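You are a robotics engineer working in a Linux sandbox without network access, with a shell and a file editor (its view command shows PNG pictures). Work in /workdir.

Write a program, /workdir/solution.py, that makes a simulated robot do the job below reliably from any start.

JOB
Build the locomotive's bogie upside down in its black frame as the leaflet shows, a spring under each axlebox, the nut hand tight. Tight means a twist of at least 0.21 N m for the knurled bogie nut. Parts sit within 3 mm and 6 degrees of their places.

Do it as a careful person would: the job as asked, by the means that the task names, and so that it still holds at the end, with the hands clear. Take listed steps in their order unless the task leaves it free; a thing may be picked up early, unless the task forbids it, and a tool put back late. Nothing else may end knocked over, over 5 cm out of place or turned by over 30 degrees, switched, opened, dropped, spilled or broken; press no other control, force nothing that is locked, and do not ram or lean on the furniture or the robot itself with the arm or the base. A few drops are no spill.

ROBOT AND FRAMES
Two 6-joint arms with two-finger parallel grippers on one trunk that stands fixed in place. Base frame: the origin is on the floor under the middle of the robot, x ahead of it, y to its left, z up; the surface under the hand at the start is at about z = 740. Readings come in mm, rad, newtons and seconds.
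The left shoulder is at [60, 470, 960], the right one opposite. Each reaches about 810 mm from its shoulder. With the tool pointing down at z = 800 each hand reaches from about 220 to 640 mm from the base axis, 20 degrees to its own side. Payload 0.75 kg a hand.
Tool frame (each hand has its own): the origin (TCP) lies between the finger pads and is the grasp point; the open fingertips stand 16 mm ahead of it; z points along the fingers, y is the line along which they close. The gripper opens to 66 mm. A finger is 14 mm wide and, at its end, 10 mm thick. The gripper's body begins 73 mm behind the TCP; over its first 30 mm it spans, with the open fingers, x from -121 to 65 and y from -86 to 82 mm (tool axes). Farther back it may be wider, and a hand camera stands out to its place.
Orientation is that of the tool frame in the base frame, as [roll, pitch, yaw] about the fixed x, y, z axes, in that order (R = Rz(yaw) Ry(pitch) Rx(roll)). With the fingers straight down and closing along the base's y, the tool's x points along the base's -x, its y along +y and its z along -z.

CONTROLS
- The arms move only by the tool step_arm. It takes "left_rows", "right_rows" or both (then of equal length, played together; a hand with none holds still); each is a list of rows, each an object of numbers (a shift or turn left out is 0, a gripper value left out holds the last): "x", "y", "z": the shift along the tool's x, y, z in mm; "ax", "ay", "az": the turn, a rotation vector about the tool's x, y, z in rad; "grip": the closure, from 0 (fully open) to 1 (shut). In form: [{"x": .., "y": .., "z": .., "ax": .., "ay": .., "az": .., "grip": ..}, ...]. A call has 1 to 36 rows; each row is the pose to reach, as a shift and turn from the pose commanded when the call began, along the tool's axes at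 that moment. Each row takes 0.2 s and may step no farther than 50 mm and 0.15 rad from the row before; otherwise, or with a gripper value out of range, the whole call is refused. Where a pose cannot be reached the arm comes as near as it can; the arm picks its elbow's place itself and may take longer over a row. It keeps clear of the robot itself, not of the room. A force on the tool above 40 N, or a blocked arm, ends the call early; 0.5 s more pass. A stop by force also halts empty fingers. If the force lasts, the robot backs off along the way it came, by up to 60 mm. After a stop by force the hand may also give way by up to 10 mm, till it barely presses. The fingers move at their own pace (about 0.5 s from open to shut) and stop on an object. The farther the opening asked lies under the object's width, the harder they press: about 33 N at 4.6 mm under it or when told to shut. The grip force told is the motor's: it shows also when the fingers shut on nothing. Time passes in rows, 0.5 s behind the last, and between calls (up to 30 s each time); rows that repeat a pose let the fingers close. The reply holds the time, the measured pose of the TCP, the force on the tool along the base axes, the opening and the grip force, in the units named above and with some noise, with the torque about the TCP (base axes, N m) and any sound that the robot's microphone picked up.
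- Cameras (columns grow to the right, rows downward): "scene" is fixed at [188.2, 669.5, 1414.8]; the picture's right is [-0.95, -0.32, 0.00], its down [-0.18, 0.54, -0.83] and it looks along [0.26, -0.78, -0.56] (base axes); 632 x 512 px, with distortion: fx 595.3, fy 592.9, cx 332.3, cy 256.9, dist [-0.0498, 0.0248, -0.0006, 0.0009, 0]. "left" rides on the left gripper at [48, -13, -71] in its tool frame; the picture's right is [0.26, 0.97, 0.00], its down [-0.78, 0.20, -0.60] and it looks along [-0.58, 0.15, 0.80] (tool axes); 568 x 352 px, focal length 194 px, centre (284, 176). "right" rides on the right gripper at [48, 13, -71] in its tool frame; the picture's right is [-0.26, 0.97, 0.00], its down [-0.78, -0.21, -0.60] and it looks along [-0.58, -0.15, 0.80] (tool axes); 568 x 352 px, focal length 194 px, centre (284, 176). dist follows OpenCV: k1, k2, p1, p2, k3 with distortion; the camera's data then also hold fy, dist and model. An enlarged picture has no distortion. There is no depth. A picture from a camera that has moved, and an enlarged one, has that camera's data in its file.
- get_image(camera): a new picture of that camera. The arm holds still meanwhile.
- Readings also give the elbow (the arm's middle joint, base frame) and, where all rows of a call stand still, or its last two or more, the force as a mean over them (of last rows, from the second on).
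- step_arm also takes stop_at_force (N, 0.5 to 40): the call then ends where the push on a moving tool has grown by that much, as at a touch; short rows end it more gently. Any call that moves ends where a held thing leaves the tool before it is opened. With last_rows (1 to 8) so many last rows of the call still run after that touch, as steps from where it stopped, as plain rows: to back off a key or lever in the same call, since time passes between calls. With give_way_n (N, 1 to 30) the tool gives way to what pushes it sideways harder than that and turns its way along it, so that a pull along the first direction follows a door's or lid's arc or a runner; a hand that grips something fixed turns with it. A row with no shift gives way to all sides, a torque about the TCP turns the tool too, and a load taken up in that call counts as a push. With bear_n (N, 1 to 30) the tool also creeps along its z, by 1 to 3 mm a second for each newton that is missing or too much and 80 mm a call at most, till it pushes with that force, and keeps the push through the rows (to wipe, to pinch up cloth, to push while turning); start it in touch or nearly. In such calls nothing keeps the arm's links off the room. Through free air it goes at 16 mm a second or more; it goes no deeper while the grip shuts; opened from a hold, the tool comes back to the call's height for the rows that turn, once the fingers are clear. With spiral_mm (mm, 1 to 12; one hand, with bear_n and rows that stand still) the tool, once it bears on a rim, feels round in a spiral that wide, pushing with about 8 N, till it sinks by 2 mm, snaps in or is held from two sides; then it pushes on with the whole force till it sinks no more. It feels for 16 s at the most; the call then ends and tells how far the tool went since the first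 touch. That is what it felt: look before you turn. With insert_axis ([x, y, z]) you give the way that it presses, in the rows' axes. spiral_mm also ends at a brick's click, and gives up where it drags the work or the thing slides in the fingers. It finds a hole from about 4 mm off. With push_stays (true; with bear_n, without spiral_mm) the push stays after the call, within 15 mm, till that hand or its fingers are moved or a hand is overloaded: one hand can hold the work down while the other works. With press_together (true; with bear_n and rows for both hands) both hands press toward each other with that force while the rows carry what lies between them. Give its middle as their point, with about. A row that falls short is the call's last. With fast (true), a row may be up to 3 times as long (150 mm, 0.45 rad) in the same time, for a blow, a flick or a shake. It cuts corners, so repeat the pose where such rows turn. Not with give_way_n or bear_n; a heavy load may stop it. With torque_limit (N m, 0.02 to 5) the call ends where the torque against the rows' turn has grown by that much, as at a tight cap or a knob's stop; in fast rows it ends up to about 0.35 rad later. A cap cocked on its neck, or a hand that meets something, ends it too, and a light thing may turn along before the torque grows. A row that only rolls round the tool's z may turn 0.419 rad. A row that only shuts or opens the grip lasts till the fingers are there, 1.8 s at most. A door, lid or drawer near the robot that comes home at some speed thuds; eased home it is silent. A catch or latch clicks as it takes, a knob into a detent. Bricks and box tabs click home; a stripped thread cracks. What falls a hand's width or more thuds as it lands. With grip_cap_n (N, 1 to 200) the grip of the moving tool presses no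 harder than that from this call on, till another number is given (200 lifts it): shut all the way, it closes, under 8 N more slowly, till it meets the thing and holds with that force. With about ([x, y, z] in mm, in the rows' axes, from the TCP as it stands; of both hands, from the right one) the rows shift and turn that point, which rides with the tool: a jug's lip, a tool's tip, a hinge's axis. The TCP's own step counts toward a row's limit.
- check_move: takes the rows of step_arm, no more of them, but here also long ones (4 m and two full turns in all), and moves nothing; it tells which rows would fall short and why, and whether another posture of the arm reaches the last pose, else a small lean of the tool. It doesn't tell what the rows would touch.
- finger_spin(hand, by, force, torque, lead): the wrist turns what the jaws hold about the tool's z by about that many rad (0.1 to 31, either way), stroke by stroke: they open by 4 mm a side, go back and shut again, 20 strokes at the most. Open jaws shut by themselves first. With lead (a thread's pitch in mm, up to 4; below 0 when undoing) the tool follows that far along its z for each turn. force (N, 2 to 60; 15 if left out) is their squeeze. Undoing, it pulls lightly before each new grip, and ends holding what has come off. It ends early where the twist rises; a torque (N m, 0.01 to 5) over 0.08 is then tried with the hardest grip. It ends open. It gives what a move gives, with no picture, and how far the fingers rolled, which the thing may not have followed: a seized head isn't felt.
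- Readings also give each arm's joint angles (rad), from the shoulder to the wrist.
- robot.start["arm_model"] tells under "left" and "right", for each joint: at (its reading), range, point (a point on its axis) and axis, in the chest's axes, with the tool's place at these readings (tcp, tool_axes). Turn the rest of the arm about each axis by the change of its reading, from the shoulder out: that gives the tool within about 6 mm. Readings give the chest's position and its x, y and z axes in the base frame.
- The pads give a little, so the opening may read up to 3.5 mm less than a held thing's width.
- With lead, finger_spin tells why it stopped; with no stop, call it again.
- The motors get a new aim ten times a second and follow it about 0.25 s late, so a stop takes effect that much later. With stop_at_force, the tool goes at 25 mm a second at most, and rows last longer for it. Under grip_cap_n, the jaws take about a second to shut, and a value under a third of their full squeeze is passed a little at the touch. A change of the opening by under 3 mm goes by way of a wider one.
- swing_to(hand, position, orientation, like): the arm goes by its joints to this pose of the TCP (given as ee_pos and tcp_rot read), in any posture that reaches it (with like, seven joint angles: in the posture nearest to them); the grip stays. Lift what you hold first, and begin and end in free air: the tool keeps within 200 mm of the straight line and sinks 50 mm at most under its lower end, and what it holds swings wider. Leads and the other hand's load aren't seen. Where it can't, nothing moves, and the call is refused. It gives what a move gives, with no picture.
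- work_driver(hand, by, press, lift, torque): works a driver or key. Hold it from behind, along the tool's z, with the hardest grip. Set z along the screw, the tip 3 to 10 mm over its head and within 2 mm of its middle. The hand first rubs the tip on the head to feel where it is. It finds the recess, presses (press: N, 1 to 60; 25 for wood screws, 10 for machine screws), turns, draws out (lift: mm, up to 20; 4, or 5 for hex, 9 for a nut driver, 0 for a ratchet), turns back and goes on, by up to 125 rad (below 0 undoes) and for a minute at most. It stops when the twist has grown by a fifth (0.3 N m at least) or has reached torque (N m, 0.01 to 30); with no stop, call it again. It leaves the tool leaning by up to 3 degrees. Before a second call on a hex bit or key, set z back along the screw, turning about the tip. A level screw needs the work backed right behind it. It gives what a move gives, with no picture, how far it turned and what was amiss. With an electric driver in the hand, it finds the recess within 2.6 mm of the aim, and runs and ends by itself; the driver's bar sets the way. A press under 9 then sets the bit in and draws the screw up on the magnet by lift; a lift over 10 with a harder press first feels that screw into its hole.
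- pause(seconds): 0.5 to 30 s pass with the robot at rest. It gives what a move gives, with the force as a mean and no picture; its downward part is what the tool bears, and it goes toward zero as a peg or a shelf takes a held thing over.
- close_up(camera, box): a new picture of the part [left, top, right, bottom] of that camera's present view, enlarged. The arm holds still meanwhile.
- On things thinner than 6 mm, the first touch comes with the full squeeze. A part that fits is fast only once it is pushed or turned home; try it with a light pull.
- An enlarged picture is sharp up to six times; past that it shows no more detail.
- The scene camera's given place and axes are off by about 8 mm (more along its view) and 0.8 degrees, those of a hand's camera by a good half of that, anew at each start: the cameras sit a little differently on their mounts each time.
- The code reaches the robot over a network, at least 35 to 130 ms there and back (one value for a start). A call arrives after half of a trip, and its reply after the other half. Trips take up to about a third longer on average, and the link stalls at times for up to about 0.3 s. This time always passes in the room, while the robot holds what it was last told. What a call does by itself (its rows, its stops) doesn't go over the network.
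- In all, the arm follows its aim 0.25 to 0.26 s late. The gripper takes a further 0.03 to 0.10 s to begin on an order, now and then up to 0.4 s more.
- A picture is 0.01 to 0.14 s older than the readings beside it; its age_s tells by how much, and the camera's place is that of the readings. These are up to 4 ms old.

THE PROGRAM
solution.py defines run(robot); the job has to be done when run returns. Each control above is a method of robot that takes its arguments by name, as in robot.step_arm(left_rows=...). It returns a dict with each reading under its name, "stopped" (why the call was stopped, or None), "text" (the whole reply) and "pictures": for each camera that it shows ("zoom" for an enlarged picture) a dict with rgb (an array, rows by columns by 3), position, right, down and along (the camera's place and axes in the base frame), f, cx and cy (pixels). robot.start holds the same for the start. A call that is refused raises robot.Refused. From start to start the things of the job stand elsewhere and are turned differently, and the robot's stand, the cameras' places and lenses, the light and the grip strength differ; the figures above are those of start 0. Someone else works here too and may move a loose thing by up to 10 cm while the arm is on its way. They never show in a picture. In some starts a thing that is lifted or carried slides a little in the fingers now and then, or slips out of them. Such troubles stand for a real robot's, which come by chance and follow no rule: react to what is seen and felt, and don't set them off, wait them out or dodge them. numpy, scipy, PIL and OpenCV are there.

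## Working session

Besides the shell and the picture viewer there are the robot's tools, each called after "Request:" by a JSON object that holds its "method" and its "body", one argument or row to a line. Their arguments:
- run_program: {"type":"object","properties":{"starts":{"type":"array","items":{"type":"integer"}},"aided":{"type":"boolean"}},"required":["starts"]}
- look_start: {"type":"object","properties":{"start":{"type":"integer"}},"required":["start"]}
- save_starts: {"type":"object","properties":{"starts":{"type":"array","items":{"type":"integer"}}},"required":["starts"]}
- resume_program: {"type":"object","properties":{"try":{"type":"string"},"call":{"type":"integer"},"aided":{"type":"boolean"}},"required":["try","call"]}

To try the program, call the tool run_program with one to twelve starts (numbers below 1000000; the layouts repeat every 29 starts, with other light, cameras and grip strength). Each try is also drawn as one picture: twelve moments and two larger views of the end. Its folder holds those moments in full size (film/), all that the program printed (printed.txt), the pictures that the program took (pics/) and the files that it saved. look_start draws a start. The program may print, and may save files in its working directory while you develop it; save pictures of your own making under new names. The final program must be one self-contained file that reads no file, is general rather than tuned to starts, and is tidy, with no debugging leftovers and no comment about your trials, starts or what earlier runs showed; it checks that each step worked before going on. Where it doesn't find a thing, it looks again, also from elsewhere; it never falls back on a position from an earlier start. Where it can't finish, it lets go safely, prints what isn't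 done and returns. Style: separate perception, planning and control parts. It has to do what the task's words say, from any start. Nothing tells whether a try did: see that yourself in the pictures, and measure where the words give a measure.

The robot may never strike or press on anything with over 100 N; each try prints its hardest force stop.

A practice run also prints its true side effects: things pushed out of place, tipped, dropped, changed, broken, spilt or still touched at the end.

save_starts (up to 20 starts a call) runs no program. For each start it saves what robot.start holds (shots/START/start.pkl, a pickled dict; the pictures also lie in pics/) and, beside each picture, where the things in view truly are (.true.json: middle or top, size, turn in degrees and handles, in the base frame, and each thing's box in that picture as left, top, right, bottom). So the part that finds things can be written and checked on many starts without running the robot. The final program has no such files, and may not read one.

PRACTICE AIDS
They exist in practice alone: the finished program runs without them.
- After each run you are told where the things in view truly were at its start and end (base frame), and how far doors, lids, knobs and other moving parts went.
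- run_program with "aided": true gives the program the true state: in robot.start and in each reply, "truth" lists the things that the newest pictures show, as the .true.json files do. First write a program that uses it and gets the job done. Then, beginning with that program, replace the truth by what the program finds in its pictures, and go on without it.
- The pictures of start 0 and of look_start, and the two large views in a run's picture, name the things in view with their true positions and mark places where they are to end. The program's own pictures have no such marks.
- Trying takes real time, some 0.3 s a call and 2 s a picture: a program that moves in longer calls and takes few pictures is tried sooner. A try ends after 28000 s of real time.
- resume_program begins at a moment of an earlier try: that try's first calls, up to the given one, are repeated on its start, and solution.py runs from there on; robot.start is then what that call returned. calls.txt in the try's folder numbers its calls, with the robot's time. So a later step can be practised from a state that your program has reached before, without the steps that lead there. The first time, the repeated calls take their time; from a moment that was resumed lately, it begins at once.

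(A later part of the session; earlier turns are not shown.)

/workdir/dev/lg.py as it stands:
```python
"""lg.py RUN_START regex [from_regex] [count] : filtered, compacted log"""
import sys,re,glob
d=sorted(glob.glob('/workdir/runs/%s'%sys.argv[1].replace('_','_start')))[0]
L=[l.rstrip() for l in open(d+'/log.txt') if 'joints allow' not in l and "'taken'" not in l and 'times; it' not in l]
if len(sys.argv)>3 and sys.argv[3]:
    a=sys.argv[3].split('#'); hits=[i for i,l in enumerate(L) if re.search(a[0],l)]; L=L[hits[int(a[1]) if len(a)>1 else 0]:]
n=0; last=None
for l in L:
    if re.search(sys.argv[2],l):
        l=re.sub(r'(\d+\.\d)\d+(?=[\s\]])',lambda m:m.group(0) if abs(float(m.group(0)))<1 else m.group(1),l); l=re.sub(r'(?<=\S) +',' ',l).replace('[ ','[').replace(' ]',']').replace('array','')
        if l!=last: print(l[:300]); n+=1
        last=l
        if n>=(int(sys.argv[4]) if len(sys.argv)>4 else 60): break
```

```bash
cd /workdir && cat src/e_kin.py src/f_room.py
```

```text
# ======================================================================================
# Planning: the arm's kinematics
# ======================================================================================

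UPPER_ARM, FOREARM, HAND, OPENING = vec(60.0, 0.0, 300.0), 300.0, 199.7, 66.0
CRANK = math.atan2(UPPER_ARM[0], UPPER_ARM[2])
JOINT_LOW = vec(-2.9, -1.55, 0.50, -2.4, 0.28, -2.9)
JOINT_HIGH = vec(2.9, 1.19, 2.75, 2.4, 2.12, 2.9)
LINK_WEIGHTS, SHOULDER_LIFT = (19.8, 10.9, 3.3), 10.3


def pointing(yaw=0.0, lean=0.0, bearing=0.0):
    """Tool axes with the fingers down, turned by yaw, their tips swung out by lean toward bearing."""
    return turn(lean * vec(math.sin(bearing), -math.cos(bearing), 0)) @ rot_z(yaw) @ np.diag([-1.0, 1.0, -1.0])


class Chain:
    """The six joints of one arm, from the shoulder out."""

    def __init__(self, shoulder):
        self.shoulder = np.asarray(shoulder, float)

    def tool(self, q):
        upper = rot_z(q[0]) @ rot_y(q[1])
        fore = upper @ rot_y(q[2])
        hand = fore @ rot_z(q[3]) @ rot_y(q[4]) @ rot_z(q[5])
        return pose(self.shoulder + upper @ UPPER_ARM + FOREARM * fore[:, 2] + HAND * hand[:, 2], hand)

    def rates(self, q):
        """How the tool's position changes with each joint, as [axis, joint]."""
        here = self.tool(q)[:3, 3]
        return np.array([self.tool(q + 1e-4 * axis)[:3, 3] - here for axis in np.eye(6)]).T / 1e-4

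    def joints(self, tools):
        """The elbow-up joint angles for one tool pose or a stack of them."""
        x, y, z = np.moveaxis(tools[..., :3, 3] - HAND * tools[..., :3, 2] - self.shoulder, -1, 0)
        upper = norm(UPPER_ARM)
        bend = np.arccos(np.clip((x * x + y * y + z * z - upper ** 2 - FOREARM ** 2) / (2 * upper * FOREARM), -1, 1))
        waist = np.arctan2(y, x)
        rise = np.arctan2(np.hypot(x, y), z) - np.arctan2(FOREARM * np.sin(bend), upper + FOREARM * np.cos(bend))
        cw, sw, cp, sp = np.cos(waist), np.sin(waist), np.cos(rise + bend), np.sin(rise + bend)
        fore = np.stack([np.stack(axis, -1) for axis in ((cw * cp, sw * cp, -sp), (-sw, cw, 0 * sw),
                                                         (cw * sp, sw * sp, cp))], -2)
        m = fore @ tools[..., :3, :3]
        return np.stack([waist, rise - CRANK, bend + CRANK, np.arctan2(m[..., 1, 2], m[..., 0, 2]),
                         np.arccos(np.clip(m[..., 2, 2], -1, 1)), np.arctan2(m[..., 2, 1], -m[..., 2, 0])], -1)

    def slack(self, tools):
        """How far the joints stay from their limits (below zero: out of reach)."""
        q = self.joints(tools)
        return np.minimum(q - JOINT_LOW, JOINT_HIGH - q).min(-1)

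    def bearing(self, point):
        return math.atan2(point[1] - self.shoulder[1], point[0] - self.shoulder[0])

    def within_reach(self, tool):
        """The pose drawn in toward the shoulder as far as the elbow needs."""
        inward = -rot_z(self.bearing(tool[:3, 3]))[:, 0]
        for _ in range(60):
            if self.joints(tool)[2] > JOINT_LOW[2]:
                break
            tool = shifted(tool, 2 * inward)
        return tool

    def sweep(self, a, b):
        """Tool poses from a to b with all joints turning evenly, never sagging under the line."""
        qa, qb = self.joints(a), self.joints(b)
        count = 1 + int(max(norm(b[:3, 3] - a[:3, 3]) / 12, np.abs(qb - qa).max() / 0.06))
        tools = []
        for share in np.arange(1, count + 1) / count:
            tool = self.tool(qa + share * (qb - qa))
            level = shifted(tool, EZ * (a[2, 3] + share * (b[2, 3] - a[2, 3]) - tool[2, 3]))
            tools.append(level if self.slack(level) > -0.05 else tool)
        return tools


def leverage(q):
    """How much a stretched elbow magnifies the joints' friction in the force that is read."""
    return 1 / np.sin(np.clip(q[..., 2] - CRANK, 0.2, HALF / 2))


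def levers(q):
    """How far the upper arm, the forearm and the hand each reach out from the shoulder's axis."""
    pitch, swivel, bend = q[..., 1] + q[..., 2], q[..., 3], q[..., 4]
    return (norm(UPPER_ARM) * np.sin(q[..., 1] + CRANK), FOREARM * np.sin(pitch),
            HAND * (np.cos(bend) * np.sin(pitch) + np.sin(bend) * np.cos(swivel) * np.cos(pitch)))


def false_force(q, weight):
    """The force (N) that friction may show in a slow move through free air."""
    return 3 + (4.5 + 0.45 * weight + 0.027 * sum(levers(q)[1:])) * leverage(q)


def overload(q, weight):
    """By how much (N m) the arm and its load weigh more than the shoulder lifts with ease."""
    return sum((share + weight) * lever for share, lever in zip(LINK_WEIGHTS, levers(q))) / 1000 - SHOULDER_LIFT


def line(a, b, step=6.0, swing_step=0.05):
    """Poses along the straight way from a to b."""
    way = difference(b, a)
    count = 1 + int(max(norm(way[:3]) / step, norm(way[3:]) / swing_step))
    return [nudged(a, way * k / count) for k in range(1, count + 1)]

# ======================================================================================
# Planning: room for the hand
# ======================================================================================

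FAR, PLATFORM_FRONT, PLATFORM_TOP = 10.0, 174.0, 865.0
HAND_BOXES = [((-120, -28, -150), (-56, 28, -92)), ((-56, -14, -140), (-30, 14, -116)), ((26, -24, -102), (67, 24, -72)),
              ((-29, -84, -115), (29, 84, -74)), ((-40, -40, -215), (32, 40, -115))]


def skin_of(low, high, spacing):
    """Points all over the faces of a box."""
    axes = [np.linspace(a, b, 2 + int((b - a) / spacing)) for a, b in zip(low, high)]
    points = np.stack(np.meshgrid(*axes), -1).reshape(-1, 3)
    return points[(np.isclose(points, low) | np.isclose(points, high)).any(1)]


def hand_skin():
    """Points on the shut hand; for each, the way it goes as the hand opens and the extra room it needs."""
    pad = [skin_of((-7, 0, z), (7, 10, z), 4.9) for z in (16, 12, 8, 3, -3, -9, -16, -24, -34)]
    pad = [ring[(np.abs(ring[:, 0]) > 6) | (np.abs(ring[:, 1] - 5) > 4)] for ring in pad]
    blade = [skin_of((x0, y0, z), (x1, y1, z), 16) for z, x0, x1, y0, y1 in (
        (-8, -10, 13.5, 2.4, 12.6), (-16, -12.7, 15, 3.2, 16.3), (-24, -15.6, 16.7, 4, 19.9), (-32, -18.5, 18.2, 4.9, 23.5),
        (-40, -21.3, 19.8, 5.7, 27), (-50, -25, 28, 6.5, 32), (-62, -27, 24, 6.5, 32))]
    groups = [(np.vstack(points) * (1, side, 1), side, room) for points, room in ((pad, 0), (blade, -1)) for side in (1, -1)]
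    for low, high in HAND_BOXES:
        fine, coarse = skin_of(low, high, 14), skin_of(low, high, 26)
        groups.append((np.vstack([fine[fine[:, 2] > -80], coarse[(coarse[:, 2] <= -80) & (coarse[:, 2] > low[2])]]), 0, 3))
    return tuple(np.concatenate(column) for column in zip(*[
        (points, np.full(len(points), side), np.full(len(points), room)) for points, side, room in groups]))


SKIN, SKIN_SIDE, SKIN_ROOM = hand_skin()
FINGER_SKIN, BODY_SKIN = np.flatnonzero(SKIN_SIDE), np.flatnonzero(SKIN_SIDE == 0)
PAD_EDGES = (SKIN_ROOM == 0) & (np.abs(SKIN[:, 0]) > 6) & (np.abs(np.abs(SKIN[:, 1]) - 5) > 4)
PAD_CORNERS = np.flatnonzero(PAD_EDGES & np.isin(SKIN[:, 2], (TIP, 3, -16)))
OUTERMOST = np.r_[np.flatnonzero(PAD_EDGES & (SKIN[:, 2] == TIP)), BODY_SKIN[ConvexHull(SKIN[BODY_SKIN]).vertices]]


def hand_points(tools, gaps, which=slice(None)):
    """The skin of the hand at each of the poses and openings, as [pose, point, axis]."""
    spread_by = (tools[:, :3, 1] * np.reshape(gaps, (-1, 1)) / 2)[:, None] * SKIN_SIDE[which, None]
    return SKIN[which] @ tools[:, :3, :3].transpose(0, 2, 1) + tools[:, None, :3, 3] + spread_by


def platform_gap(tools):
    """How far the hand stays ahead of the robot's platform or above it."""
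    x, z = (tools[..., axis, :3] @ SKIN[OUTERMOST].T + tools[..., axis, 3:] for axis in (0, 2))
    return np.maximum(x - PLATFORM_FRONT, z - PLATFORM_TOP).min(-1)


@functools.lru_cache(maxsize=None)
def field_of(shape):
    """The distances from the shape, up to FAR, on a grid: its corner, its cell and its values."""
    cell, low = 0.75 if shape.radius < 30 else 1.5, shape.low - FAR
    values = np.full(((shape.high + FAR - low) / cell).astype(int) + 3, FAR, np.float32)
    for hull, planes in zip(shape.hulls, shape.planes):
        block = tuple(slice(int(a / cell), int(b / cell) + 2) for a, b in zip(hull.min(0) - shape.low, hull.max(0) + FAR - low))
        x, y, z = (axis * cell + corner for axis, corner in zip(np.ogrid[block], low))
        height = functools.reduce(np.maximum, (a * x + b * y + c * z + d for a, b, c, d in planes))
        values[block] = np.minimum(values[block], height)
    return low, cell, values


def raised(tools, height):
    tools = np.array(tools)
    tools[..., 2, 3] += height
    return tools


def backed(tools, distance):
    return tools @ pose(-distance * EZ)


class Room:
    """The ground and the bodies (shape, pose) that the hand has to keep clear of."""

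    TRAVEL_MARGIN, TRAVEL_SLOPE, TRAVEL_FLOOR = 16.0, 0.7, TABLE + 100

    def __init__(self, ground, bodies):
        self.ground, self.bodies = ground, [(FIXTURES, ground.board)] + bodies

    def with_body(self, shape, place):
        return Room(self.ground, self.bodies[1:] + [(shape, place)])

    def distances(self, points):
        """Each point's distance from the bodies, the board's sides and the clutter, up to FAR."""
        gaps = np.minimum(points[:, 2] - at(self.ground.canopy, points), FAR)
        low = np.flatnonzero(points[:, 2] < TABLE + BOARD_HEIGHT)
        gaps[low] = np.minimum(gaps[low], self.ground.beyond_board(points[low]))
        low = np.flatnonzero(points[:, 2] < at(self.skyline, points))
        x, y, z = points[low].T
        for shape, place in self.bodies:
            box = apply(place, shape.box_corners)
            (x0, y0, _), (x1, y1, z1) = box.min(0) - FAR, box.max(0) + FAR
            near = low[(x > x0) & (x < x1) & (y > y0) & (y < y1) & (z < z1)]
            if len(near):
                corner, cell, values = field_of(shape)
                cells = (apply(inverse(place), points[near]) - corner) / cell
                gaps[near] = np.minimum(gaps[near], map_coordinates(values, cells.T, order=1, cval=FAR))
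        return gaps

    def clearance(self, tools, gaps, which=slice(None)):
        """How far the hand stays from everything but the ground under it, for each pose and opening."""
        if len(tools) > 1 and len(tools) * len(SKIN_ROOM[which]) > 100000:
            halves = zip(np.array_split(tools, 2), np.array_split(gaps, 2))
            return np.concatenate([self.clearance(*half, which) for half in halves])
        points = hand_points(tools, gaps, which)
        return (self.distances(points.reshape(-1, 3)).reshape(points.shape[:2]) - SKIN_ROOM[which]).min(1)

    def height(self, tools, gaps):
        """How high the hand stands over the table or the board."""
        points = hand_points(tools, gaps, OUTERMOST)
        return (points[..., 2] - self.ground.level(points) - SKIN_ROOM[OUTERMOST]).min(1)

    def tops(self):
        """A map of the bodies' heights (zero where there is none)."""
        tops = np.zeros(GRID.shape[:2], np.float32)
        hulls = [apply(place, hull) for shape, place in self.bodies for hull in shape.hulls]
        for hull in sorted(hulls, key=lambda hull: hull[:, 2].max()):
            cells = ((hull[:, 1::-1] - GRID_LOW[::-1]) / CELL).round().astype(np.int32)
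            cv2.fillConvexPoly(tops, cv2.convexHull(cells), float(hull[:, 2].max()))
        return tops

    def skyline(self):
        """A map of the height above which no body is near."""
        return cv2.dilate(self.tops, np.ones((round(2 * FAR / CELL) + 1,) * 2)) + FAR

    def ceiling(self):
        """A map of the least height to travel at."""
        tops = np.maximum(np.maximum(self.tops, self.ground.canopy), TABLE + 28).astype(np.float32)
        return cv2.dilate(tops, disc(self.TRAVEL_MARGIN / CELL)) + self.TRAVEL_MARGIN

    def free(self):
        """A map of the distance to the nearest thing or edge."""
        bare = (self.ground.room > 0) & (self.tops == 0) & (np.abs(self.ground.beyond_board(GRID)) > CELL)
        return cv2.distanceTransform(bare.astype(np.uint8), cv2.DIST_L2, 3) * CELL

    def lack(self, tools, gap, load=None, floor=0.0):
        """By how much each pose is too low to travel at; load holds points in the tool's axes."""
        points = hand_points(tools, gap)
        if load is not None:
            points = np.concatenate([points, load @ tools[:, :3, :3].transpose(0, 2, 1) + tools[:, None, :3, 3]], 1)
        return (np.maximum(at(self.ceiling, points), np.reshape(floor, (-1, 1))) - points[..., 2]).max(1)

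    def route(self, chain, start, goal, gap, load=None, higher=0.0):
        """Poses from the start up, over all that stands in the way or may have been put there, and down to the goal."""
        way = np.array([start] + chain.sweep(start, goal))
        along = np.cumsum(np.r_[0, np.linalg.norm(np.diff(way[:, :2, 3], axis=0), axis=1)])
        lifted, floor = way, (self.TRAVEL_FLOOR + higher) * (np.minimum(along, along[-1] - along) > 30)
        for _ in range(2):
            least = lifted[:, 2, 3] + self.lack(lifted, gap, load, floor)
            heights = (least - self.TRAVEL_SLOPE * np.abs(along[:, None] - along)).max(1)
            heights = np.maximum(heights, lifted[:, 2, 3])
            lifted = np.array([chain.within_reach(tool) for tool in raised(way, heights - way[:, 2, 3])])
        return line(start, lifted[0]) + list(lifted[1:]) + line(lifted[-1], goal)

    def hoisting(self, chain, start, gap, load, weight):
        """Stages of poses that bring in a load which is too heavy for the shoulder where it is.

        The elbow lifts it and the wrist tucks it under the forearm; only then does the shoulder
        rise and the elbow bend. These two never work against each other, which would read as a blow.
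        """
        first, best = chain.joints(start), None
        most_lift = max(first[2] - CRANK - 0.22, 0)
        for lift in np.unique(np.minimum(np.arange(0, 0.6, 0.08), most_lift)):
            wrists = [backed(chain.tool(q), HAND)[:3, 3] for q in (first, first - lift * np.eye(6)[2])]
            lifted = chain.joints(shifted(start, wrists[1] - wrists[0]))
            for swivel, bend, roll in itertools.product((0, -0.5, 0.5, -0.9, 0.9), (1.0, 1.5, 1.85, 2.12), (0, -0.7, 0.7)):
                tucked = np.r_[lifted[:3], swivel, max(bend, lifted[4]), np.clip(lifted[5] + roll, -2.8, 2.8)]
                cost = 10 * max(overload(tucked, weight), 0) + leverage(tucked) + 0.3 * np.abs(tucked - lifted).sum()
                if best is None or cost < best[0]:
                    tools = np.array([chain.tool(q) for q in np.linspace(lifted, tucked, 7)])
                    cost += max(self.lack(tools, gap, load).max(), 0) ** 2 / 30
                    if best is None or cost < best[0]:
                        best = cost, lifted, tucked
        _, lifted, tucked = best
        risen = tucked - vec(0, 0.33, 0.04, 0, 0, 0)
        stations = [first, lifted, tucked, risen, risen + vec(0, 0.02, 0.45, 0, -0.3, 0)]
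        return [[chain.tool(q) for q in np.linspace(a, b, 13)[1:]] for a, b in zip(stations, stations[1:])]
```

```bash
cd /workdir && cat src/h_eyes.py
```

```text
# ======================================================================================
# Control: getting to know the hands and the table
# ======================================================================================

def varied(arm, tools, count):
    """So many of the poses, as unlike in their joints as can be, in an order that is quick to visit."""
    joints = arm.chain.joints(np.array(tools)) * vec(2, 3, 2, 2, 2, 0.8)
    chosen = [int(np.argmin(np.linalg.norm(joints - np.median(joints, 0), axis=1)))]
    while len(chosen) < min(count, len(tools)):
        chosen.append(int(np.linalg.norm(joints[:, None] - joints[chosen], axis=2).min(1).argmax()))
    return [tools[index] for index in sorted(chosen, key=lambda index: joints[index, 5])]


def parking(arm):
    return pose((320, arm.chain.shoulder[1], 1020), pointing())


TRAVEL_OF_RIM = vec(1, 1, 1, 100, 100, 100)
VIEWING_LEANS = [(0, 0)] + [(lean, aside) for lean in (12, 24, 36, 46) for aside in (-60, -30, 0, 30, 60)] + [
    (12, aside) for aside in (120, 180, 240)]


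class Bench:
    """The two arms and what they know of the table."""

    def __init__(self, robot):
        self.robot = robot
        self.left, self.right = Arm(robot, "left"), Arm(robot, "right")
        self.calibration = Calibration([self.left, self.right])
        self.overviews, self.stock, self.move = [], None, None

    def soar(self, arm, goal):
        """Go to a pose high above everything on the table."""
        arm.follow(arm.chain.sweep(arm.tool, goal), BRISK)

    def park(self, arm):
        if self.stock:
            self.cross(arm, parking(arm))
        else:
            self.soar(arm, parking(arm))

    def find_board(self, arm):
        side = np.sign(arm.chain.shoulder[1])
        for x, y, z, yaw, lean in ((330, 70, 1040, 0, 15), (330, 180, 1080, -35, 25), (380, 20, 1000, -20, 0)):
            self.soar(arm, pose((x, side * y, z), pointing(side * rad(yaw), rad(lean), side * rad(yaw))))
            view = arm.look()
            guess = spot_board(view)
            fit = fit_board(view, guess.pose, rough=True)
            log("board", arm.side, guess.score, fit.score, fit.count, fit.pose[:3, 3])  # DEV
            if guess.score > 0.3 and fit.score > 0.5 and fit.count > 170:
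                return view, fit
        raise Trouble("the parts board was not found")

    def calibrate(self, arm):
        """Look at the board from many postures, and at the fingertips."""
        calibration = self.calibration
        view, fit = self.find_board(arm)
        calibration.add(arm, view, fit, "board")
        calibration.solve()
        centre = flat_pose(*calibration.things["board"])[:3, 3]
        tools = [arm.facing(centre, pointing(rad(yaw), rad(lean), arm.chain.bearing(centre) + rad(aside)), distance)
                 for yaw in range(0, 360, 30) for lean in (0, 15, 30, 42) for aside in (-35, 0, 35)
                 for distance in (270, 340)]
        tools = [tool for tool in tools if arm.chain.slack(tool) > 0.03 and tool[2, 3] > TABLE + 165
                 and 290 < tool[0, 3] < centre[0] + 40 and abs(arm.chain.joints(tool)[5]) < 2.3]
        seen_fingers = False
        for index, tool in enumerate(varied(arm, tools, 8)):
            self.soar(arm, tool)
            view = arm.look()
            self.overviews.append((arm, view))
            fit = fit_board(view, flat_pose(*calibration.things["board"]), rough=True)
            log("  view", fit.score, fit.count, view.joints)  # DEV
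            if fit.score > 0.5 and fit.count > 120:
                calibration.add(arm, view, fit, "board")
            if index > 1 and not seen_fingers:
                views = [arm.look(apply(arm.tool, (PAD_X, side * 36, 12)), 4) for side in (1, -1)]
                fit = fit_fingers(views)
                log("  fingers", fit.score)  # DEV
                seen_fingers = fit.score > 0.8
                if seen_fingers:
                    calibration.add(arm, views[0], fit)
            misfits = calibration.solve()
        log(misfits, calibration.values * np.r_[[57.3] * 6, 1, 1, 1, [57.3] * 3], calibration.things)  # DEV

    def get_to_know(self):
        """Calibrate both arms, map the table and find the parts."""
        for arm, other in ((self.left, self.right), (self.right, self.left)):
            self.park(other)
            self.overviews.append((other, other.look()))
            self.calibrate(arm)
        for arm, view in self.overviews:
            arm.orient(view)
        views, self.overviews = [view for _, view in reversed(self.overviews)], []
        board = flat_pose(*self.calibration.things["board"])
        stock = self.stock = Stock(Ground(board, views))
        for view in views:
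            stock.add_large(view.screened([]), views)
        stock.ground = Ground(board, views, stock.parts)
        self.search(stock.missing, None)
        stock.ground = Ground(board, views, stock.parts)

    # ---- getting about ----

    def cross(self, arm, goal):
        """Take the hand, and what it holds, over everything to the goal; after a stop, higher and more slowly."""
        move = self.move if self.move and self.move.arm is arm else None
        room = self.stock.room(move and move.part)
        load = move and apply(inverse(move.grasp), move.part.kind.shape.vertices)
        for stops in range(5):
            try:
                if arm.flipped:
                    arm.unflip()
                way = room.route(arm.chain, arm.tool, goal, arm.gap, load, 25 * stops)
                if move and (arm.stalls_on(way) or stops and overload(arm.read, arm.load) > -0.6):
                    for stage in room.hoisting(arm.chain, arm.tool, arm.gap, load, arm.load):
                        arm.follow(stage, CARRYING / 2 / (1 + stops / 2), trust=0)
                        log("  hoist", arm.tool[:3, 3], arm.read, overload(arm.read, arm.load), arm.reply[arm.side + "_force"])  # DEV
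                    way = room.route(arm.chain, arm.tool, goal, arm.gap, load, 25 * stops)
                return arm.follow(way, (CARRYING if move else BRISK) / (1 + stops))
            except Stopped:
                pass
            finally:
                if move:
                    self.feel_hold(move)
        raise Trouble("the arm was stopped on its way")

    def feel_hold(self, move):
        """Note where the carried part now is, provided that the fingers still hold it."""
        move.part.pose = move.arm.tool @ inverse(move.grasp)
        if not move.is_held():
            raise Trouble(f"the {move.part.kind.name} has left the fingers")

    def travel(self, arm, goal):
        """Cross to the goal when the other hand has made way."""
        other = self.left if arm is self.right else self.right
        if norm(other.tool[:3, 3] - parking(other)[:3, 3]) > 30:
            self.park(other)
        self.cross(arm, goal)

    def viewpoint(self, arm, target, distance, without=None, shunned=(), upright=0.0):
        """A tool pose with a steep, free view of the target, if any, and not from the shunned places."""
        room, outward = self.stock.room(without, self.move and self.move.part), arm.chain.bearing(target)
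        tools = np.array([arm.facing(target, pointing(rad(yaw), rad(lean), outward + rad(aside)), distance)
                          for yaw in range(0, 360, 20) for lean, aside in VIEWING_LEANS])
        costs = posture_cost(arm.chain, tools)
        tools, costs = tools[np.isfinite(costs)], costs[np.isfinite(costs)]
        if not len(tools):
            return None
        cameras = tools @ arm.mount
        sights = unit(cameras[:, :3, 3] - target)
        rays = (target + circle(4, 4))[:, None, None] + sights[:, None] * np.arange(6, 150, 3)[:, None]
        costs = 0.1 * costs + np.arccos(sights[:, 2]) + 2 * (rays[..., 2] < at(room.tops, rays)).any(2).mean(0)
        costs += upright * np.abs(cameras[:, 0, 0]) + 0.1 * np.abs(arm.chain.joints(tools) - arm.read).max(1)
        for eye in shunned:
            costs += np.maximum(1 - np.linalg.norm(sights - unit(eye - target), axis=1) / 0.45, 0)
        costs += np.where(room.lack(tools, arm.gap) < 0, 0, np.inf)
        return tools[costs.argmin()] if np.isfinite(costs.min()) else None

    def face(self, arms, target, distance, **wishes):
        """Bring the first of the arms that can see the target to where it does."""
        for arm, farther in itertools.product(arms, (0, 50, 110)):
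            tool = self.viewpoint(arm, target, distance + farther, **wishes)
            if tool is not None:
                self.travel(arm, tool)
                return arm
        return None

    def arms_for(self, point):
        return sorted((self.left, self.right), key=lambda arm: norm(point - arm.chain.shoulder) + 90 * (arm is self.left))

    # ---- searching ----

    def sight_frame(self, arm, *zoomed):
        """Look at the frame from where the hand is; tells whether it is there."""
        view = arm.look()
        fit = self.stock.refit_frame([view, *zoomed])
        log("  frame", fit.score, fit.count, difference(fit.pose, self.stock.frame.pose) * np.r_[1, 1, 1, 57, 57, 57], "z", fit.pose[2, 3])  # DEV
        note_fit(view, FRAME, fit)  # DEV
        seen = fit.score > SURE[FRAME] - 0.12 and fit.count > 120
        if seen:
            self.stock.move_frame(fit.pose)
        return seen

    def sight_board(self, arm):
        """Look whether the board has been shifted."""
        board = self.stock.ground.board
        if self.face([arm], board[:3, 3], 330):
            fit = self.stock.refit_board(arm.look())
            log("  board", fit.score, fit.count, difference(fit.pose, board) * np.r_[1, 1, 1, 57, 57, 57])  # DEV
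            if fit.score > 0.5 and fit.count > 120 and norm(difference(fit.pose, board) * TRAVEL_OF_RIM) > 2.5:
                self.stock.move_board(flat_pose(*fit.pose[:2, 3], yaw_of(fit.pose)))

    def examine(self, arm, view):
        """Enlarge the spots on the table where the arm's present view may show a missing small part."""
        stock = self.stock
        for kind in stock.missing():
            for spot in stock.spots(kind, view) if kind in SMALL else ():
                if kind in stock.missing():
                    fit = recognise(kind, arm.look(spot + corners((-25, -25, 0), (25, 25, 0))), spot, stock.ground, stock.bodies())
                    log("  spot", kind.name, spot, fit.score, fit.pose[:3, 3])  # DEV
                    note_fit(STATE["view"], kind, fit)  # DEV
                    stock.note(kind, fit)

    def scan(self, arms, target, distance, shunned):
        """Look over a stretch of the table for the parts that are missing."""
        arm = self.face(arms, target, distance, shunned=shunned, upright=0.5)
        if arm:
            if arm.gap > 25:
                arm.open_to(14)
            if set(self.stock.missing()) & set(LARGE):
                self.stock.add_large(arm.look())
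            view = arm.look(target + distance / 330 * corners((-95, -140, 0), (95, 140, 0)))
            shunned.append(view.eye)
            self.examine(arm, view)

    def clear_up_doubts(self):
        """Look from near by at the spots that may be missing parts."""
        stock, checked = self.stock, []
        doubts, stock.doubts = sorted(stock.doubts, key=lambda doubt: -doubt.margin), []
        for doubt in doubts:
            known = [part.middle for part in stock.parts + [other for other in checked if other.kind is doubt.kind]]
            if doubt.kind in stock.missing() and all(norm(doubt.middle - point) > 11 for point in known) and len(checked) < 6:
                checked.append(doubt)
                arm = self.face(self.arms_for(doubt.middle), doubt.middle, 170)
                if arm:
                    fit = stock.refit(doubt, arm.look(doubt.surroundings))
                    log("  doubt", doubt.kind.name, doubt.middle, doubt.score, fit.score)  # DEV
                    note_fit(STATE["view"], doubt.kind, fit)  # DEV
                    stock.note(doubt.kind, fit)
        stock.doubts = []

    def look_round(self, low, high, distance, sides, shunned):
        """Views from several sides of a box in the frame's axes, made to agree on the frame's place."""
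        frame, arm, views = self.stock.frame, self.right, []
        for _ in range(sides):
            if self.stock.missing() and self.face([arm], apply(frame.pose, (low + high) / 2), distance, shunned=shunned):
                arm.open_to(14)
                self.sight_frame(arm)
                view = arm.look(apply(frame.pose, corners(low, high)))
                views.append((view, frame.pose))
                shunned.append(view.eye)
                self.examine(arm, view)
        return [view.moved(frame.pose @ inverse(then)) for view, then in views]

    def search_bogie(self, shunned):
        """Look at the bogie for missing parts that have fallen onto it, and more closely where small ones may be."""
        stock = self.stock
        views = self.look_round(vec(-105, -55, 15), vec(105, 55, 35), 290, 3, shunned)
        checkpoint(self, "hunt")  # DEV
        for kind in stock.missing() if len(views) > 1 else ():
            for spot in [apply(inverse(stock.frame.pose), spot) for spot in Hunt(kind, views, stock).spots()]:
                reach, near = kind.shape.radius + 12, views
                if kind in SMALL and kind in stock.missing():
                    near = self.look_round(spot - reach, spot + reach, 160, 2, [])
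                if kind in stock.missing() and len(near) > 1:
                    part = Part(kind, Hunt(kind, near, stock).best_near(apply(stock.frame.pose, spot)))
                    log("  ASTRAY", kind.name, [view.n for view in near], part.score, apply(inverse(stock.frame.pose), part.middle), np.degrees(kind.rest_of(part.pose)[2]), truth_near(part, self))  # DEV
                    if part.score > FOUND_ASTRAY[kind] and all(norm(other.middle - part.middle) > 8 for other in stock.of(kind)):
                        stock.parts.append(part)

    def search(self, wanted, near):
        """Scan about the point, if one is given, then the whole table twice, and the bogie in between, while wanted() holds."""
        board = self.stock.ground.board
        rounds = [[(apply(board, (x * way, y, 5)), 330) for y, way in rows for x in columns] for rows, columns in (
            (((-50, 1), (-290, -1), (190, 1)), (-130, 0, 130)), (((250, -1), (70, 1), (-170, -1), (-390, 1)), (-170, -60, 60, 160)))]
        if near is not None:
            near = vec(*near[:2], TABLE + 5)
            rounds = [[(near, 300)], [(near + shift, 330) for shift in circle(1, 4) * (110, 130, 0)]] + [
                sorted(stations, key=lambda station: norm(station[0] - near)) for stations in rounds]
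        shunned, round_bogie = [], []
        for index, stations in enumerate(rounds):
            earlier = list(shunned)
            for target, distance in stations:
                if wanted():
                    seen_from = list(earlier) * (index > 0)
                    self.scan(self.arms_for(target), target, distance, seen_from)
                    shunned += seen_from[-1:]
            self.clear_up_doubts()
            if wanted() and self.stock.of(FRAME) and (index or near is not None and norm(near - self.stock.frame.middle) < 220):
                self.search_bogie(round_bogie)
        log("stock", [(part.kind.name, part.middle, round(part.score, 2)) for part in self.stock.loose()], [k.name for k in self.stock.missing()])  # DEV
```

```bash
cd /workdir && python3 dev/lg.py 055_51 'PLAN|hoist|STOP|TROUBLE|LEAVE|heave|anew|UNDO' 'PLAN wheel' 90 | cut -c1-220
```

```text
PLAN wheel set left table [616.1 148.2 785.2] [448. 0. 789.] cost 4.4 lean [23.2 21.0] 13.0 27.0 33.0 [-6.7 0. 7.8] t 642.0 cpu 100.0
    heave [-0.6 0.06 3.1] [6.1, -4.3, -10.4]
    heave [0.49 -0.75 0.46] [-1.7, 0.6, -11.0]
  hoist [623.8 151.7 878.9] [-0.53 0.94 0.7 -0. 1.1 0.82] 1.4 [-9.9, 5.8, -9.1]
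  hoist [422.4 176.3 912.4] [-0.54 0.97 0.71 -0.46 2.1 0.81] 0.05 [-14.2, 9.1, -3.3]
  hoist [419.9 181. 1075.0] [-0.53 0.63 0.68 -0.47 2.1 0.82] -0.97 [6.7, -3.1, -7.5]
  hoist [400.7 176.0 945.6] [-0.54 0.65 1.1 -0.46 1.8 0.82] -1.0 [1.6, -0.6, 1.1]
PLAN wheel set right seat [450.1 0.03 789.] [606.3 -296.2 794.6] cost 3.5 lean [21.0 33.9] 13.0 27.0 22.0 [0. 0. 6.] t 692.7 cpu 103.9
    heave [0.07 -0.07 5.0] [1.6, 0.8, -11.1]
    heave [0.01 -0.56 -0.78] [1.8, 1.1, -12.1]
  hoist [458.0 19.8 870.9] [0.96 0.89 0.85 -0.22 1.1 2.4] 1.0 [1.8, 2.7, -12.4]
  hoist [358.6 -94.7 881.1] [0.95 0.88 0.86 -0.18 1.8 2.4] -0.07 [12.2, 15.7, -6.5]
  hoist [363.1 -89.5 1048.9] [0.95 0.56 0.8 -0.18 1.9 2.4] -0.98 [2.6, 3.6, -10.8]
  hoist [341.2 -118.2 907.3] [0.95 0.57 1.2 -0.18 1.5 2.4] -1.2 [1.5, 2.3, 0.2]
PLAN parts board right table [544.8 3.3 740.] [519.7 -11.1 740.] cost 1.2 lean [0. 0.] 7.0 21.0 21.0 [-35. -100. 27.2] t 827.0 cpu 112.9
PLAN wheel set right seat [598.4 0.63 790.0] [485.6 -315.9 793.7] cost 6.5 lean [49.2 22.2] 13.0 27.0 33.0 [-0. 0. 6.] t 868.9 cpu 113.6
    heave [-0.33 -1.4 2.2] [-1.3, -0.2, -9.5]
    heave [1.5 -1.4 0.58] [-1.0, -1.4, -10.9]
  hoist [613.5 14.3 874.4] [0.69 1.1 0.54 0.29 0.76 0.59] 2.3 [21.1, 17.0, -19.5]
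      rows 560 right 31 STOP [601.3 10.6 867.9] 12.8
  hoist [599.7 9.7 865.7] [0.69 1.1 0.5 0.27 0.88 0.59] 2.2 [-1.3, -0.5, -9.4]
      rows 562 right 35 STOP [596.2 8.1 860.3] 12.8
  hoist [596.3 7.6 862.9] [0.69 1.1 0.48 0.25 0.92 0.61] 2.2 [-4.2, -4.2, -9.4]
      rows 564 right 36 STOP [594.2 5.1 860.3] 12.8
  hoist [593.9 5.7 864.1] [0.69 1.1 0.46 0.24 0.96 0.63] 2.2 [8.0, 7.0, -9.7]
      rows 566 right 36 STOP [592.9 3.9 862.1] 12.8
  hoist [590.0 2.3 859.2] [0.69 1.1 0.45 0.23 1. 0.65] 2.1 [1.3, 1.2, -8.3]
      rows 568 right 36 STOP [586.9 -0.06 852.9] 12.8
TROUBLE the arm was stopped on its way
      rows 569 right 11 STOP [586.3 -1.1 854.1] 12.8
TROUBLE stopped in row 6 (right hand): the force on the tool passed its limit at 40 N (the readings are from after the stop); the commanded pose is now the measured one
      rows 570 right 15 STOP [585.6 -3.1 852.4] 12.8
TROUBLE stopped in row 4 (right hand): the force on the tool passed its limit at 40 N (the readings are from after the stop); the commanded pose is now the measured one
  LEAVE wheel set
PLAN wheel set right seat [586.6 0.74 823.2] [485.1 -315.6 793.5] cost 5.4 lean [47.0 30.2] 13.0 27.0 33.0 [-0. 0. 6.] t 938.6 cpu 115.7
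PLAN wheel set right seat [577.7 -3.7 784.6] [484.8 -316.0 791.9] cost 4.7 lean [38.2 21.5] 13.0 27.0 33.0 [-0. -0. 6.] t 964.4 cpu 117.6
    heave [1.1 -2.6 4.3] [1.6, 1.2, -13.3]
    heave [0.92 -2. -2.4] [12.3, 11.7, -12.1]
      rows 609 right 21 STOP [582.1 -1.2 847.4] 12.4
  hoist [580.6 -2.2 851.3] [0.74 1.1 0.51 0.03 1. 0.65] 2.0 [-3.1, -2.2, -8.0]
      rows 611 right 34 STOP [562.1 -48.4 828.5] 12.4
  hoist [561.3 -47.3 836.8] [0.74 1.1 0.44 -0.12 1.3 0.65] 1.7 [13.6, 11.9, -9.8]
      rows 613 right 36 STOP [551.7 -51.2 836.4] 12.4
  hoist [551.0 -51.6 833.6] [0.74 1.1 0.42 -0.1 1.3 0.66] 1.6 [4.6, 4.3, -5.9]
      rows 615 right 36 STOP [547.4 -72.0 832.2] 12.4
  hoist [546.9 -71.7 831.4] [0.74 1.1 0.4 -0.17 1.4 0.66] 1.5 [3.7, 3.6, -7.1]
  hoist [496.5 -220.8 890.0] [0.74 1.1 0.42 -0.68 2.1 0.66] 0.55 [0.0, -0.2, -4.5]
  hoist [494.9 -219.8 1054.8] [0.74 0.81 0.41 -0.67 2.1 0.68] -0.26 [14.5, 13.5, -2.4]
  hoist [504.2 -231.5 919.3] [0.73 0.86 0.83 -0.68 1.8 0.67] 0.03 [3.9, 4.2, -0.2]
TROUBLE the frame does not show where it was
PLAN wheel set right seat [450.5 -495.6 778.6] [485.3 -315.6 793.3] cost 0.24 lean [0. 0.26] 13.0 27.0 33.0 [0. 0. 6.] t 1094.6 cpu 122.0
    heave [-1.9 -0.62 -2.7] [8.0, -0.6, -12.3]
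PLAN wheel set right table [485.7 -318.8 785.6] [448. -496. 779.] cost 0.44 lean [2.9 0.] 13.0 27.0 33.0 [0. 0. 6.] t 1174.7 cpu 129.3
    heave [-1.7 -0.52 -0.85] [4.2, 0.9, -13.8]
PLAN axlebox right table [489.8 -340.9 802.1] [608. -464. 751.] cost 0.65 lean [22.1 0.] 18.6 32.6 27.6 [0. 0. 8.] t 1278.1 cpu 155.2
PLAN axlebox right seat [609.2 -461.7 751.] [490.2 -345.5 783.5] cost 0.38 lean [0. 0.39] 18.6 32.6 27.6 [0. 0. 8.] t 1310.9 cpu 156.5
  anew 0.47
PLAN wheel set right seat [450.1 -494.8 779.] [484.7 -316.7 793.7] cost 0.24 lean [0. 0.85] 13.0 27.0 33.0 [0. 0. 6.] t 1348.8 cpu 160.5
    heave [-1.9 -0.21 -0.1] [5.3, 0.4, -12.4]
PLAN wheel set right table [484.7 -312.9 789.3] [448. -496. 779.] cost 0.45 lean [5.5 0.] 13.0 27.0 33.0 [0. 0. 6.] t 1428.0 cpu 168.5
    heave [-1.9 0.44 0.41] [5.4, 2.8, -11.2]
PLAN frame right table [543.9 -306.5 743.3] [536.4 -293.5 743.3] cost 0.38 lean [7.2 7.2] 11.8 25.8 25.8 [-19.3 30. 48.9] t 1481.5 cpu 176.9
PLAN axlebox right table [484.2 -305.6 751.0] [608. -464. 751.] cost 2.1 lean [0.14 0.] 30.0 34.6 39.0 [4.5 0. 10.] t 1515.6 cpu 178.4
PLAN axlebox right table [486.6 -304.1 751.0] [608. -464. 751.] cost 2.3 lean [7.4 7.5] 30.0 34.6 39.0 [6.5 0. 10.] t 1523.1 cpu 180.3
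PLAN axlebox right seat [608.2 -464.0 751.] [475.7 -273.5 781.0] cost 0.38 lean [0. 1.0] 18.6 32.6 27.6 [0. 0. 8.] t 1553.0 cpu 182.6
  anew 0.46
PLAN wheel set right seat [450.6 -495.8 779.] [479.1 -303.3 793.2] cost 0.24 lean [0. 0.88] 13.0 27.0 33.0 [0. 0. 6.] t 1592.9 cpu 186.9
    heave [-3.6 0.18 -1.8] [7.6, -1.6, -12.8]
PLAN wheel set right table [480.1 -306.4 786.0] [448. -496. 779.] cost 0.45 lean [3.8 0.] 13.0 27.0 33.0 [0. 0. 6.] t 1665.0 cpu 194.3
    heave [-1.7 0.4 -0.43] [4.2, 1.0, -14.0]
PLAN wheel set right seat [448.9 -495.0 779.] [479.1 -303.0 792.8] cost 0.24 lean [0. 0.5] 13.0 27.0 33.0 [0. 0. 6.] t 1706.3 cpu 197.8
    heave [-3.2 -0.13 -2.4] [4.7, -0.1, -13.8]
PLAN wheel set right table [479.9 -305.7 786.7] [448. -496. 779.] cost 0.44 lean [4.4 0.] 13.0 27.0 33.0 [0. 0. 6.] t 1778.1 cpu 209.8
    heave [-0.91 -0.57 -1.2] [7.0, 2.4, -12.6]
PLAN axlebox right table [482.5 -333.9 797.4] [608. -464. 751.] cost 0.62 lean [14.2 0.] 18.6 32.6 27.6 [0. 0. 11.] t 1874.2 cpu 236.8
PLAN axlebox right seat [611.2 -462.2 751.] [481.1 -333.1 782.4] cost 0.38 lean [0. 0.52] 18.6 32.6 27.6 [0. 0. 8.] t 1900.3 cpu 238.7
PLAN wheel set right seat [452.9 -495.1 779.] [476.7 -306.6 793.5] cost 0.24 lean [0. 0.51] 13.0 27.0 33.0 [0. 0. 6.] t 1946.8 cpu 246.2
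    heave [-3.7 -0.01 -3.4] [9.5, 0.5, -12.7]
PLAN wheel set right table [478.5 -307.8 786.1] [448. -496. 779.] cost 0.44 lean [4.1 0.] 13.0 27.0 33.0 [0. 0. 6.] t 2033.4 cpu 266.0
    heave [-1.0 0.39 1.0] [0.9, 0.7, -12.5]
PLAN wheel set right seat [448.0 -494.0 779.] [477.1 -306.4 793.2] cost 0.24 lean [0. 0.41] 13.0 27.0 33.0 [0. 0. 6.] t 2089.3 cpu 276.4
    heave [-2.6 -0.22 -3.6] [7.9, -1.2, -12.7]
PLAN wheel set right table [478.0 -308.1 786.4] [448. -496. 779.] cost 0.44 lean [4.3 0.] 13.0 27.0 33.0 [0. 0. 6.] t 2178.4 cpu 297.2
    heave [-2.1 -0.87 0.16] [6.8, 2.9, -13.0]
PLAN axlebox right table [479.3 -335. 796.7] [608. -464. 751.] cost 0.51 lean [8.0 0.] 18.6 32.6 27.6 [0. 0. 11.] t 2285.1 cpu 335.6
PLAN axlebox right seat [608.7 -463.0 751.] [479.1 -335.8 782.7] cost 0.38 lean [0. 0.36] 18.6 32.6 27.6 [0. 0. 8.] t 2318.3 cpu 338.2
  anew 0.42
```

```bash
cd /workdir && for s in 46 49 50 51 53 54 55 56 57; do echo "== $s"; python3 dev/lg.py 055_$s 'TROUBLE|DRAGGED|ASTRAY|BARRED|LOST|UNSEAT|DEAD|LEAVE|PRESSED|FINISHED|UNDO' | cut -c1-150 | head -20; grep -c STOP runs/055_start$s/log.txt; done
```

```text
== 46
LOST spring [323.2 193.7 745.8]
TROUBLE the axlebox has left the fingers
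LOST axlebox [418.2 -103.2 849.9]
TROUBLE the wheel set has left the fingers
LOST wheel set [512.8 30.4 870.2]
FINISHED t 1516.7 cpu 158.1
9
== 49
  PRESSED 9.5 [-3.6, 0.4, 11.2]
  UNSEATED
LOST wheel set [512.7 -388.8 777.7]
  ASTRAY wheel set [135, 137, 139] 0.31 [55.0 7.2 55.8] 11.7
LOST wheel set [514.2 -395.0 778.4]
  ASTRAY wheel set [149, 151, 153] 0.29 [6.0 -79.9 37.7] 6.29
FINISHED t 1532.2 cpu 156.5
6
== 50
TROUBLE stopped in row 4 (right hand): the held thing left the tool; the commanded pose is now the measured one
FINISHED t 1252.7 cpu 125.5
7
== 51
  DRAGGED parts board [-25.1 -14.5 0.] [-31.9 -10.0 -0.]
TROUBLE the arm was stopped on its way
TROUBLE stopped in row 6 (right hand): the force on the tool passed its limit at 40 N (the readings are from after the stop); the commanded pose is no
TROUBLE stopped in row 4 (right hand): the force on the tool passed its limit at 40 N (the readings are from after the stop); the commanded pose is no
  LEAVE wheel set
LOST wheel set [586.6 0.74 823.2]
TROUBLE the frame does not show where it was
  PRESSED 10.7 [-4.3, -1.7, 14.3]
  UNSEATED
LOST axlebox [490.3 -346.2 781.3]
  ASTRAY axlebox [192, 197] 0.6 [-59.6 -25.5 57.6] 22.1
  PRESSED 10.4 [-10.0, -4.3, 13.7]
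  UNSEATED
LOST axlebox [480.0 -286.3 782.5]
  DRAGGED frame [-7.5 12.9 0.] [-7.8 9.9 -0.]
  PRESSED 10.9 [-5.4, -1.9, 13.1]
  UNSEATED
  PRESSED 10.8 [-1.9, -1.0, 14.5]
  UNSEATED
LOST axlebox [482.6 -333.3 781.9]
11
== 53
FINISHED t 1280.6 cpu 122.0
7
== 54
FINISHED t 1339.7 cpu 158.5
6
== 55
  BARRED 11.48
FINISHED t 1277.4 cpu 146.8
7
== 56
FINISHED t 1363.1 cpu 145.4
6
== 57
FINISHED t 1362.5 cpu 141.5
4
```

```bash
cd /workdir && cat dev/lags.py; python3 dev/lags.py 055_51 552 570; grep -n "^56[0-2]\b" runs/055_start51/calls.txt | cut -c1-600 | head
```

```text
import pickle,sys,numpy as np
np.set_printoptions(precision=3,suppress=True,linewidth=200)
r,a,b=sys.argv[1],int(sys.argv[2]),int(sys.argv[3])
f=open('/workdir/runs/%s_start%s/lags.pks'%tuple(r.split('_')),'rb')
while True:
    try: x=pickle.load(f)
    except EOFError: break
    if a<=x[1]<=b: print(x[1],'read',x[2],'lag',((x[3]-x[2])*1000).round().astype(int),x[4].astype(int),x[9])
552 read [0.7   1.089 0.94  0.616 0.389 0.22 ] lag [  7  -2  14  -3 -18   0] [1 1 0 0 0 0] [-4.9, -4.4, 6.4]
553 read [0.7   1.089 0.94  0.612 0.388 0.225] lag [  7  -2  14   1 -17  -6] [1 0 0 0 0 0] [-8.1, -6.8, 5.6]
557 read [0.697 1.088 0.896 0.592 0.444 0.244] lag [  2 -51  14  23 -13 -25] [1 0 1 0 1 0] [-1.3, -0.2, -9.5]
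558 read [0.692 1.088 0.886 0.59  0.477 0.25 ] lag [  0 -50   9  25  -9 -30] [1 0 1 0 1 0] [-1.0, -1.4, -10.9]
559 read [0.692 1.137 0.542 0.293 0.758 0.591] lag [  0 -99  33  10 -27  -7] [0 0 1 1 1 1] [21.1, 17.0, -19.5]
561 read [0.692 1.151 0.502 0.268 0.885 0.592] lag [  0 -19 -29  -7  17   6] [0 0 1 1 1 1] [-1.3, -0.5, -9.4]
563 read [0.692 1.158 0.483 0.253 0.924 0.608] lag [ -1 -21 -11   4  12   7] [0 0 1 1 1 1] [-4.2, -4.2, -9.4]
565 read [0.693 1.162 0.462 0.237 0.961 0.628] lag [ -1 -12 -32  -6  32  13] [0 0 1 1 1 1] [8.0, 7.0, -9.7]
567 read [0.692 1.167 0.454 0.225 0.997 0.647] lag [ -1 -13 -30  -2  13   1] [0 0 1 1 1 1] [1.3, 1.2, -8.3]
560:560 907.5 s step_arm
561:561 910.8 s step_arm
562:562 911.8 s step_arm
```

```bash
cd /workdir && cat dev/devlib.py; cat dev/x_hub.py; cat dev/x_chaos.py
```

```text
import pickle, time, os, sys
np.set_printoptions(precision=2, suppress=True, linewidth=250)
TAG, STATE = [""], dict(n=0, calls=0, truth=[], fits=0)
cpu = lambda: round(time.process_time(), 1)
def log(*a):
    a = [round(float(x), 2) if isinstance(x, (float, np.floating)) else x for x in a]
    with open("log.txt", "a") as f: print(*a, file=f)
def keep_view(view, picture):
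    STATE["n"] += 1; view.n = STATE["n"]; STATE["view"] = view
    with open("views%02d.pks" % (STATE["n"] // 60), "ab") as f:
        pickle.dump(dict(n=view.n, picture={**picture, "rgb": cv2.imencode(".png", picture["rgb"])[1]}, camera=view.camera, tool=view.tool, joints=view.joints, gap=view.gap, side=view.side), f)
    log("    view", view.n, "f %.0f" % view.f)
def note_lag(arm, aim, moved, trust, way):
    with open("lags.pks", "ab") as f: pickle.dump((arm.side, STATE["calls"], arm.read.copy(), aim, moved, arm.heading.copy(), arm.load, trust, len(way), arm.reply[arm.side + "_force"]), f)
def note_fit(view, kind, fit):
    with open("fits.pks", "ab") as f: pickle.dump((view.n, kind.name, fit.pose, fit.score, [(getattr(s, "label", None), p) for s, p, _ in view.screens]), f)
for _k in LARGE + SMALL: _k.shape.label = _k.name
NAMES = {'bogie frame': 'frame', 'bogie spring': 'spring', 'bronze axlebox': 'axlebox', 'wheel set': 'wheel set', 'keep plate': 'keep plate', 'thick washer': 'washer', 'knurled bogie nut': 'nut'}
def truth_near(part, job):
    T = STATE["truth"]
    if "board" not in STATE: return ""
    M = job.stock.ground.board @ inverse(flat_pose(*STATE["board"][:2], 0))
    c = [(apply(M, t["centre"]), t) for t in T if NAMES.get(t["name"]) == part.kind.name]
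    if not c: return ""
    p, t = min(c, key=lambda e: norm(e[0] - part.middle))
    out = "true %s tilt %s" % (p, t["tilt"])
    F = [t for t in T if t["name"] == "bogie frame"]
    if F and norm(vec(*t['centre'])[:2] - F[0]['centre'][:2]) < 110: out += " in frame %s" % apply(inverse(flat_pose(*F[0]["centre"][:2], rad(F[0]["yaw"]))), t["centre"])
    return out
def truth_held(part, job, view, fit):
    if "board" not in STATE: return ""
    M = job.stock.ground.board @ inverse(flat_pose(*STATE["board"][:2], 0))
    c = [(apply(M, t["centre"]), t) for t in STATE["truth"] if NAMES.get(t["name"]) == part.kind.name]
    if not c: return ""
    p, t = min(c, key=lambda e: norm(e[0] - part.middle))
    return "true-fit %s tilt %s/%.0f" % ((p - fit.pose[:3, 3]) @ view.tool[:3, :3], t["tilt"], np.degrees(part.kind.rest_of(fit.pose)[2]))
def nut_turn():
    T = {t["name"]: t for t in STATE["truth"]}
    return "turn %.0f frame %.0f" % ((T["knurled bogie nut"]["yaw"] - T["bogie frame"]["yaw"]) % 360, T["bogie frame"]["yaw"]) if "knurled bogie nut" in T and "bogie frame" in T else ""
def measure_tightness(job, move):
    if "board" not in STATE: return
    arm = move.arm; job.grip_anew(move); q0 = arm.read[5]; out = []
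    for k in range(12):
        arm.play_rows([arm.aim @ pose(rotation=rot_z(0.025))] * 3)
        out.append("%.3f/%.2f/%s" % (arm.read[5] - q0, arm.reply[arm.side + "_torque"][2], nut_turn()[5:].replace(" frame ", ",")))
    log("  TIGHT", " ".join(out))
    arm.relax()
CHAOS, WATCH = {}, [2700, 1000]
def chaos(job, move):
    rng = STATE.setdefault("rng", np.random.default_rng(int(abs(job.stock.ground.board[0, 3]) * 1000)))
    kind, arm = move.part.kind, move.arm
    done = STATE.setdefault("drops", {}).get(id(move.seat), 0)
    if done >= (2 if kind in (WASHER, NUT) else 1): return
    STATE["drops"][id(move.seat)] = done + 1
    if rng.random() >= CHAOS.get(kind.name, 0): return
    shift = job.stock.frame.pose[:3, :3] @ (rng.uniform(-1, 1, 3) * (40, 28, 0))
    arm.go_straight(shifted(arm.tool, shift + 10 * EZ))
    log("CHAOS", kind.name, apply(inverse(job.stock.frame.pose) @ arm.tool @ inverse(move.grasp), (0, 0, 0)))
    arm.open_to(min(66, move.width + 12)); arm.open_to(0)
    job.feel_hold(move)
class _P(pickle.Pickler):
    def persistent_id(self, o):
        if isinstance(o, Kind): return ("kind", o.name)
        if isinstance(o, Spy): return ("robot", 0)
        if type(o) is type and o.__name__ in ("Job", "Arm", "Chain", "Stock", "Ground", "Part", "Seat", "Move", "Planner", "Calibration") : return ("class", o.__name__)
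def load_job(path, robot=None):
    class U(pickle.Unpickler):
        def persistent_load(self, pid):
            return robot if pid[0] == "robot" else globals()[pid[1]] if pid[0] == "class" else [k for k in LARGE + SMALL + (PARTS_BOARD,) if k.name == pid[1]][0]
    import gzip
    return U(gzip.open(path, "rb")).load()
def checkpoint(job, tag=""):
    import gzip
    with gzip.open("job_%04d%s.pk" % (STATE["calls"], tag), "wb", compresslevel=1) as f: _P(f).dump(job)
class Spy:
    def __init__(self, robot): self.robot, self.start, self.Refused = robot, robot.start, robot.Refused; self.note(robot.start)
    def note(self, r):
        if r.get("truth"):
            STATE["truth"] = r["truth"]
            for t in r["truth"]:
                if t["name"] in NAMES or "parts board" in t["name"]: STATE.setdefault("all", {})[t["name"], tuple(np.round(np.array(t["centre"]) / 3))] = t
            for t in r["truth"]:
                if t["name"] == "bogie parts board": STATE["board"] = t["centre"]
        r.pop("truth", None)
    def __getattr__(self, name):
        def call(**k):
            STATE["calls"] += 1
            r = getattr(self.robot, name)(**k); self.note(r)
            if (r.get("time_s", 0) > WATCH[0] or cpu() > WATCH[1]) and not STATE.get("barked"):
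                STATE["barked"] = True; log("END watchdog"); raise RuntimeError("watchdog")
            odd = {key: r[key] for key in r if not key.startswith(("left_", "right_", "chest")) and key not in ("text", "stopped", "time_s", "pictures", "taken") and "joints allow" not in key and "times; it" not in key and "stops so far" not in key and "stopped in" not in key}
            if odd or r["stopped"]: log("  !!", STATE["calls"], name, r["stopped"] and r["stopped"][:75], odd)
            return r
        return call
RESUME = None  #R
def resumed(robot):
    spy = Spy(robot)
    if RESUME: job = load_job(RESUME, spy); STATE["calls"] = int(os.path.basename(RESUME)[4:8])
    else: job = Job(spy)
    for a in (job.left, job.right):
        if not hasattr(a, "load"): a.load = 0.0; a.sag -= DROOP * a.chain.rates(a.read)[2]
    job.robot = job.left.robot = job.right.robot = spy
    return job
WATCH[:] = [9000, 3000]
def run(robot):
    global FEELING_ROUND
    job = resumed(robot)
    seat = job.empty_seats()[0]
    while True:
        move = job.choose(seat)
        if move.seat: break
        job.work_on(seat)
    checkpoint(job, "near")
    part = move.part
    for y in (-1.3, 1.3, -1.7, 1.7, -1.3, 1.0, -1.5, 1.5, -1.0, 1.3):
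        FEELING_ROUND = [(0, y)] * 3
        seat.part = part.seat = None
        move = job.planner.into_frame(part, part.pose, seat)
        log("OFFSET", y, move.cost)
        try:
            if job.pick_up(move): job.insert(move)
        except Trouble as t:
            log("TROUBLE", t); job.recover()
        if not part.seat: break
    job.withdraw()
CHAOS.update({"spring": 0.25, "axlebox": 0.25, "wheel set": 0.35, "keep plate": 0.7, "washer": 0.7, "nut": 0.7})
```

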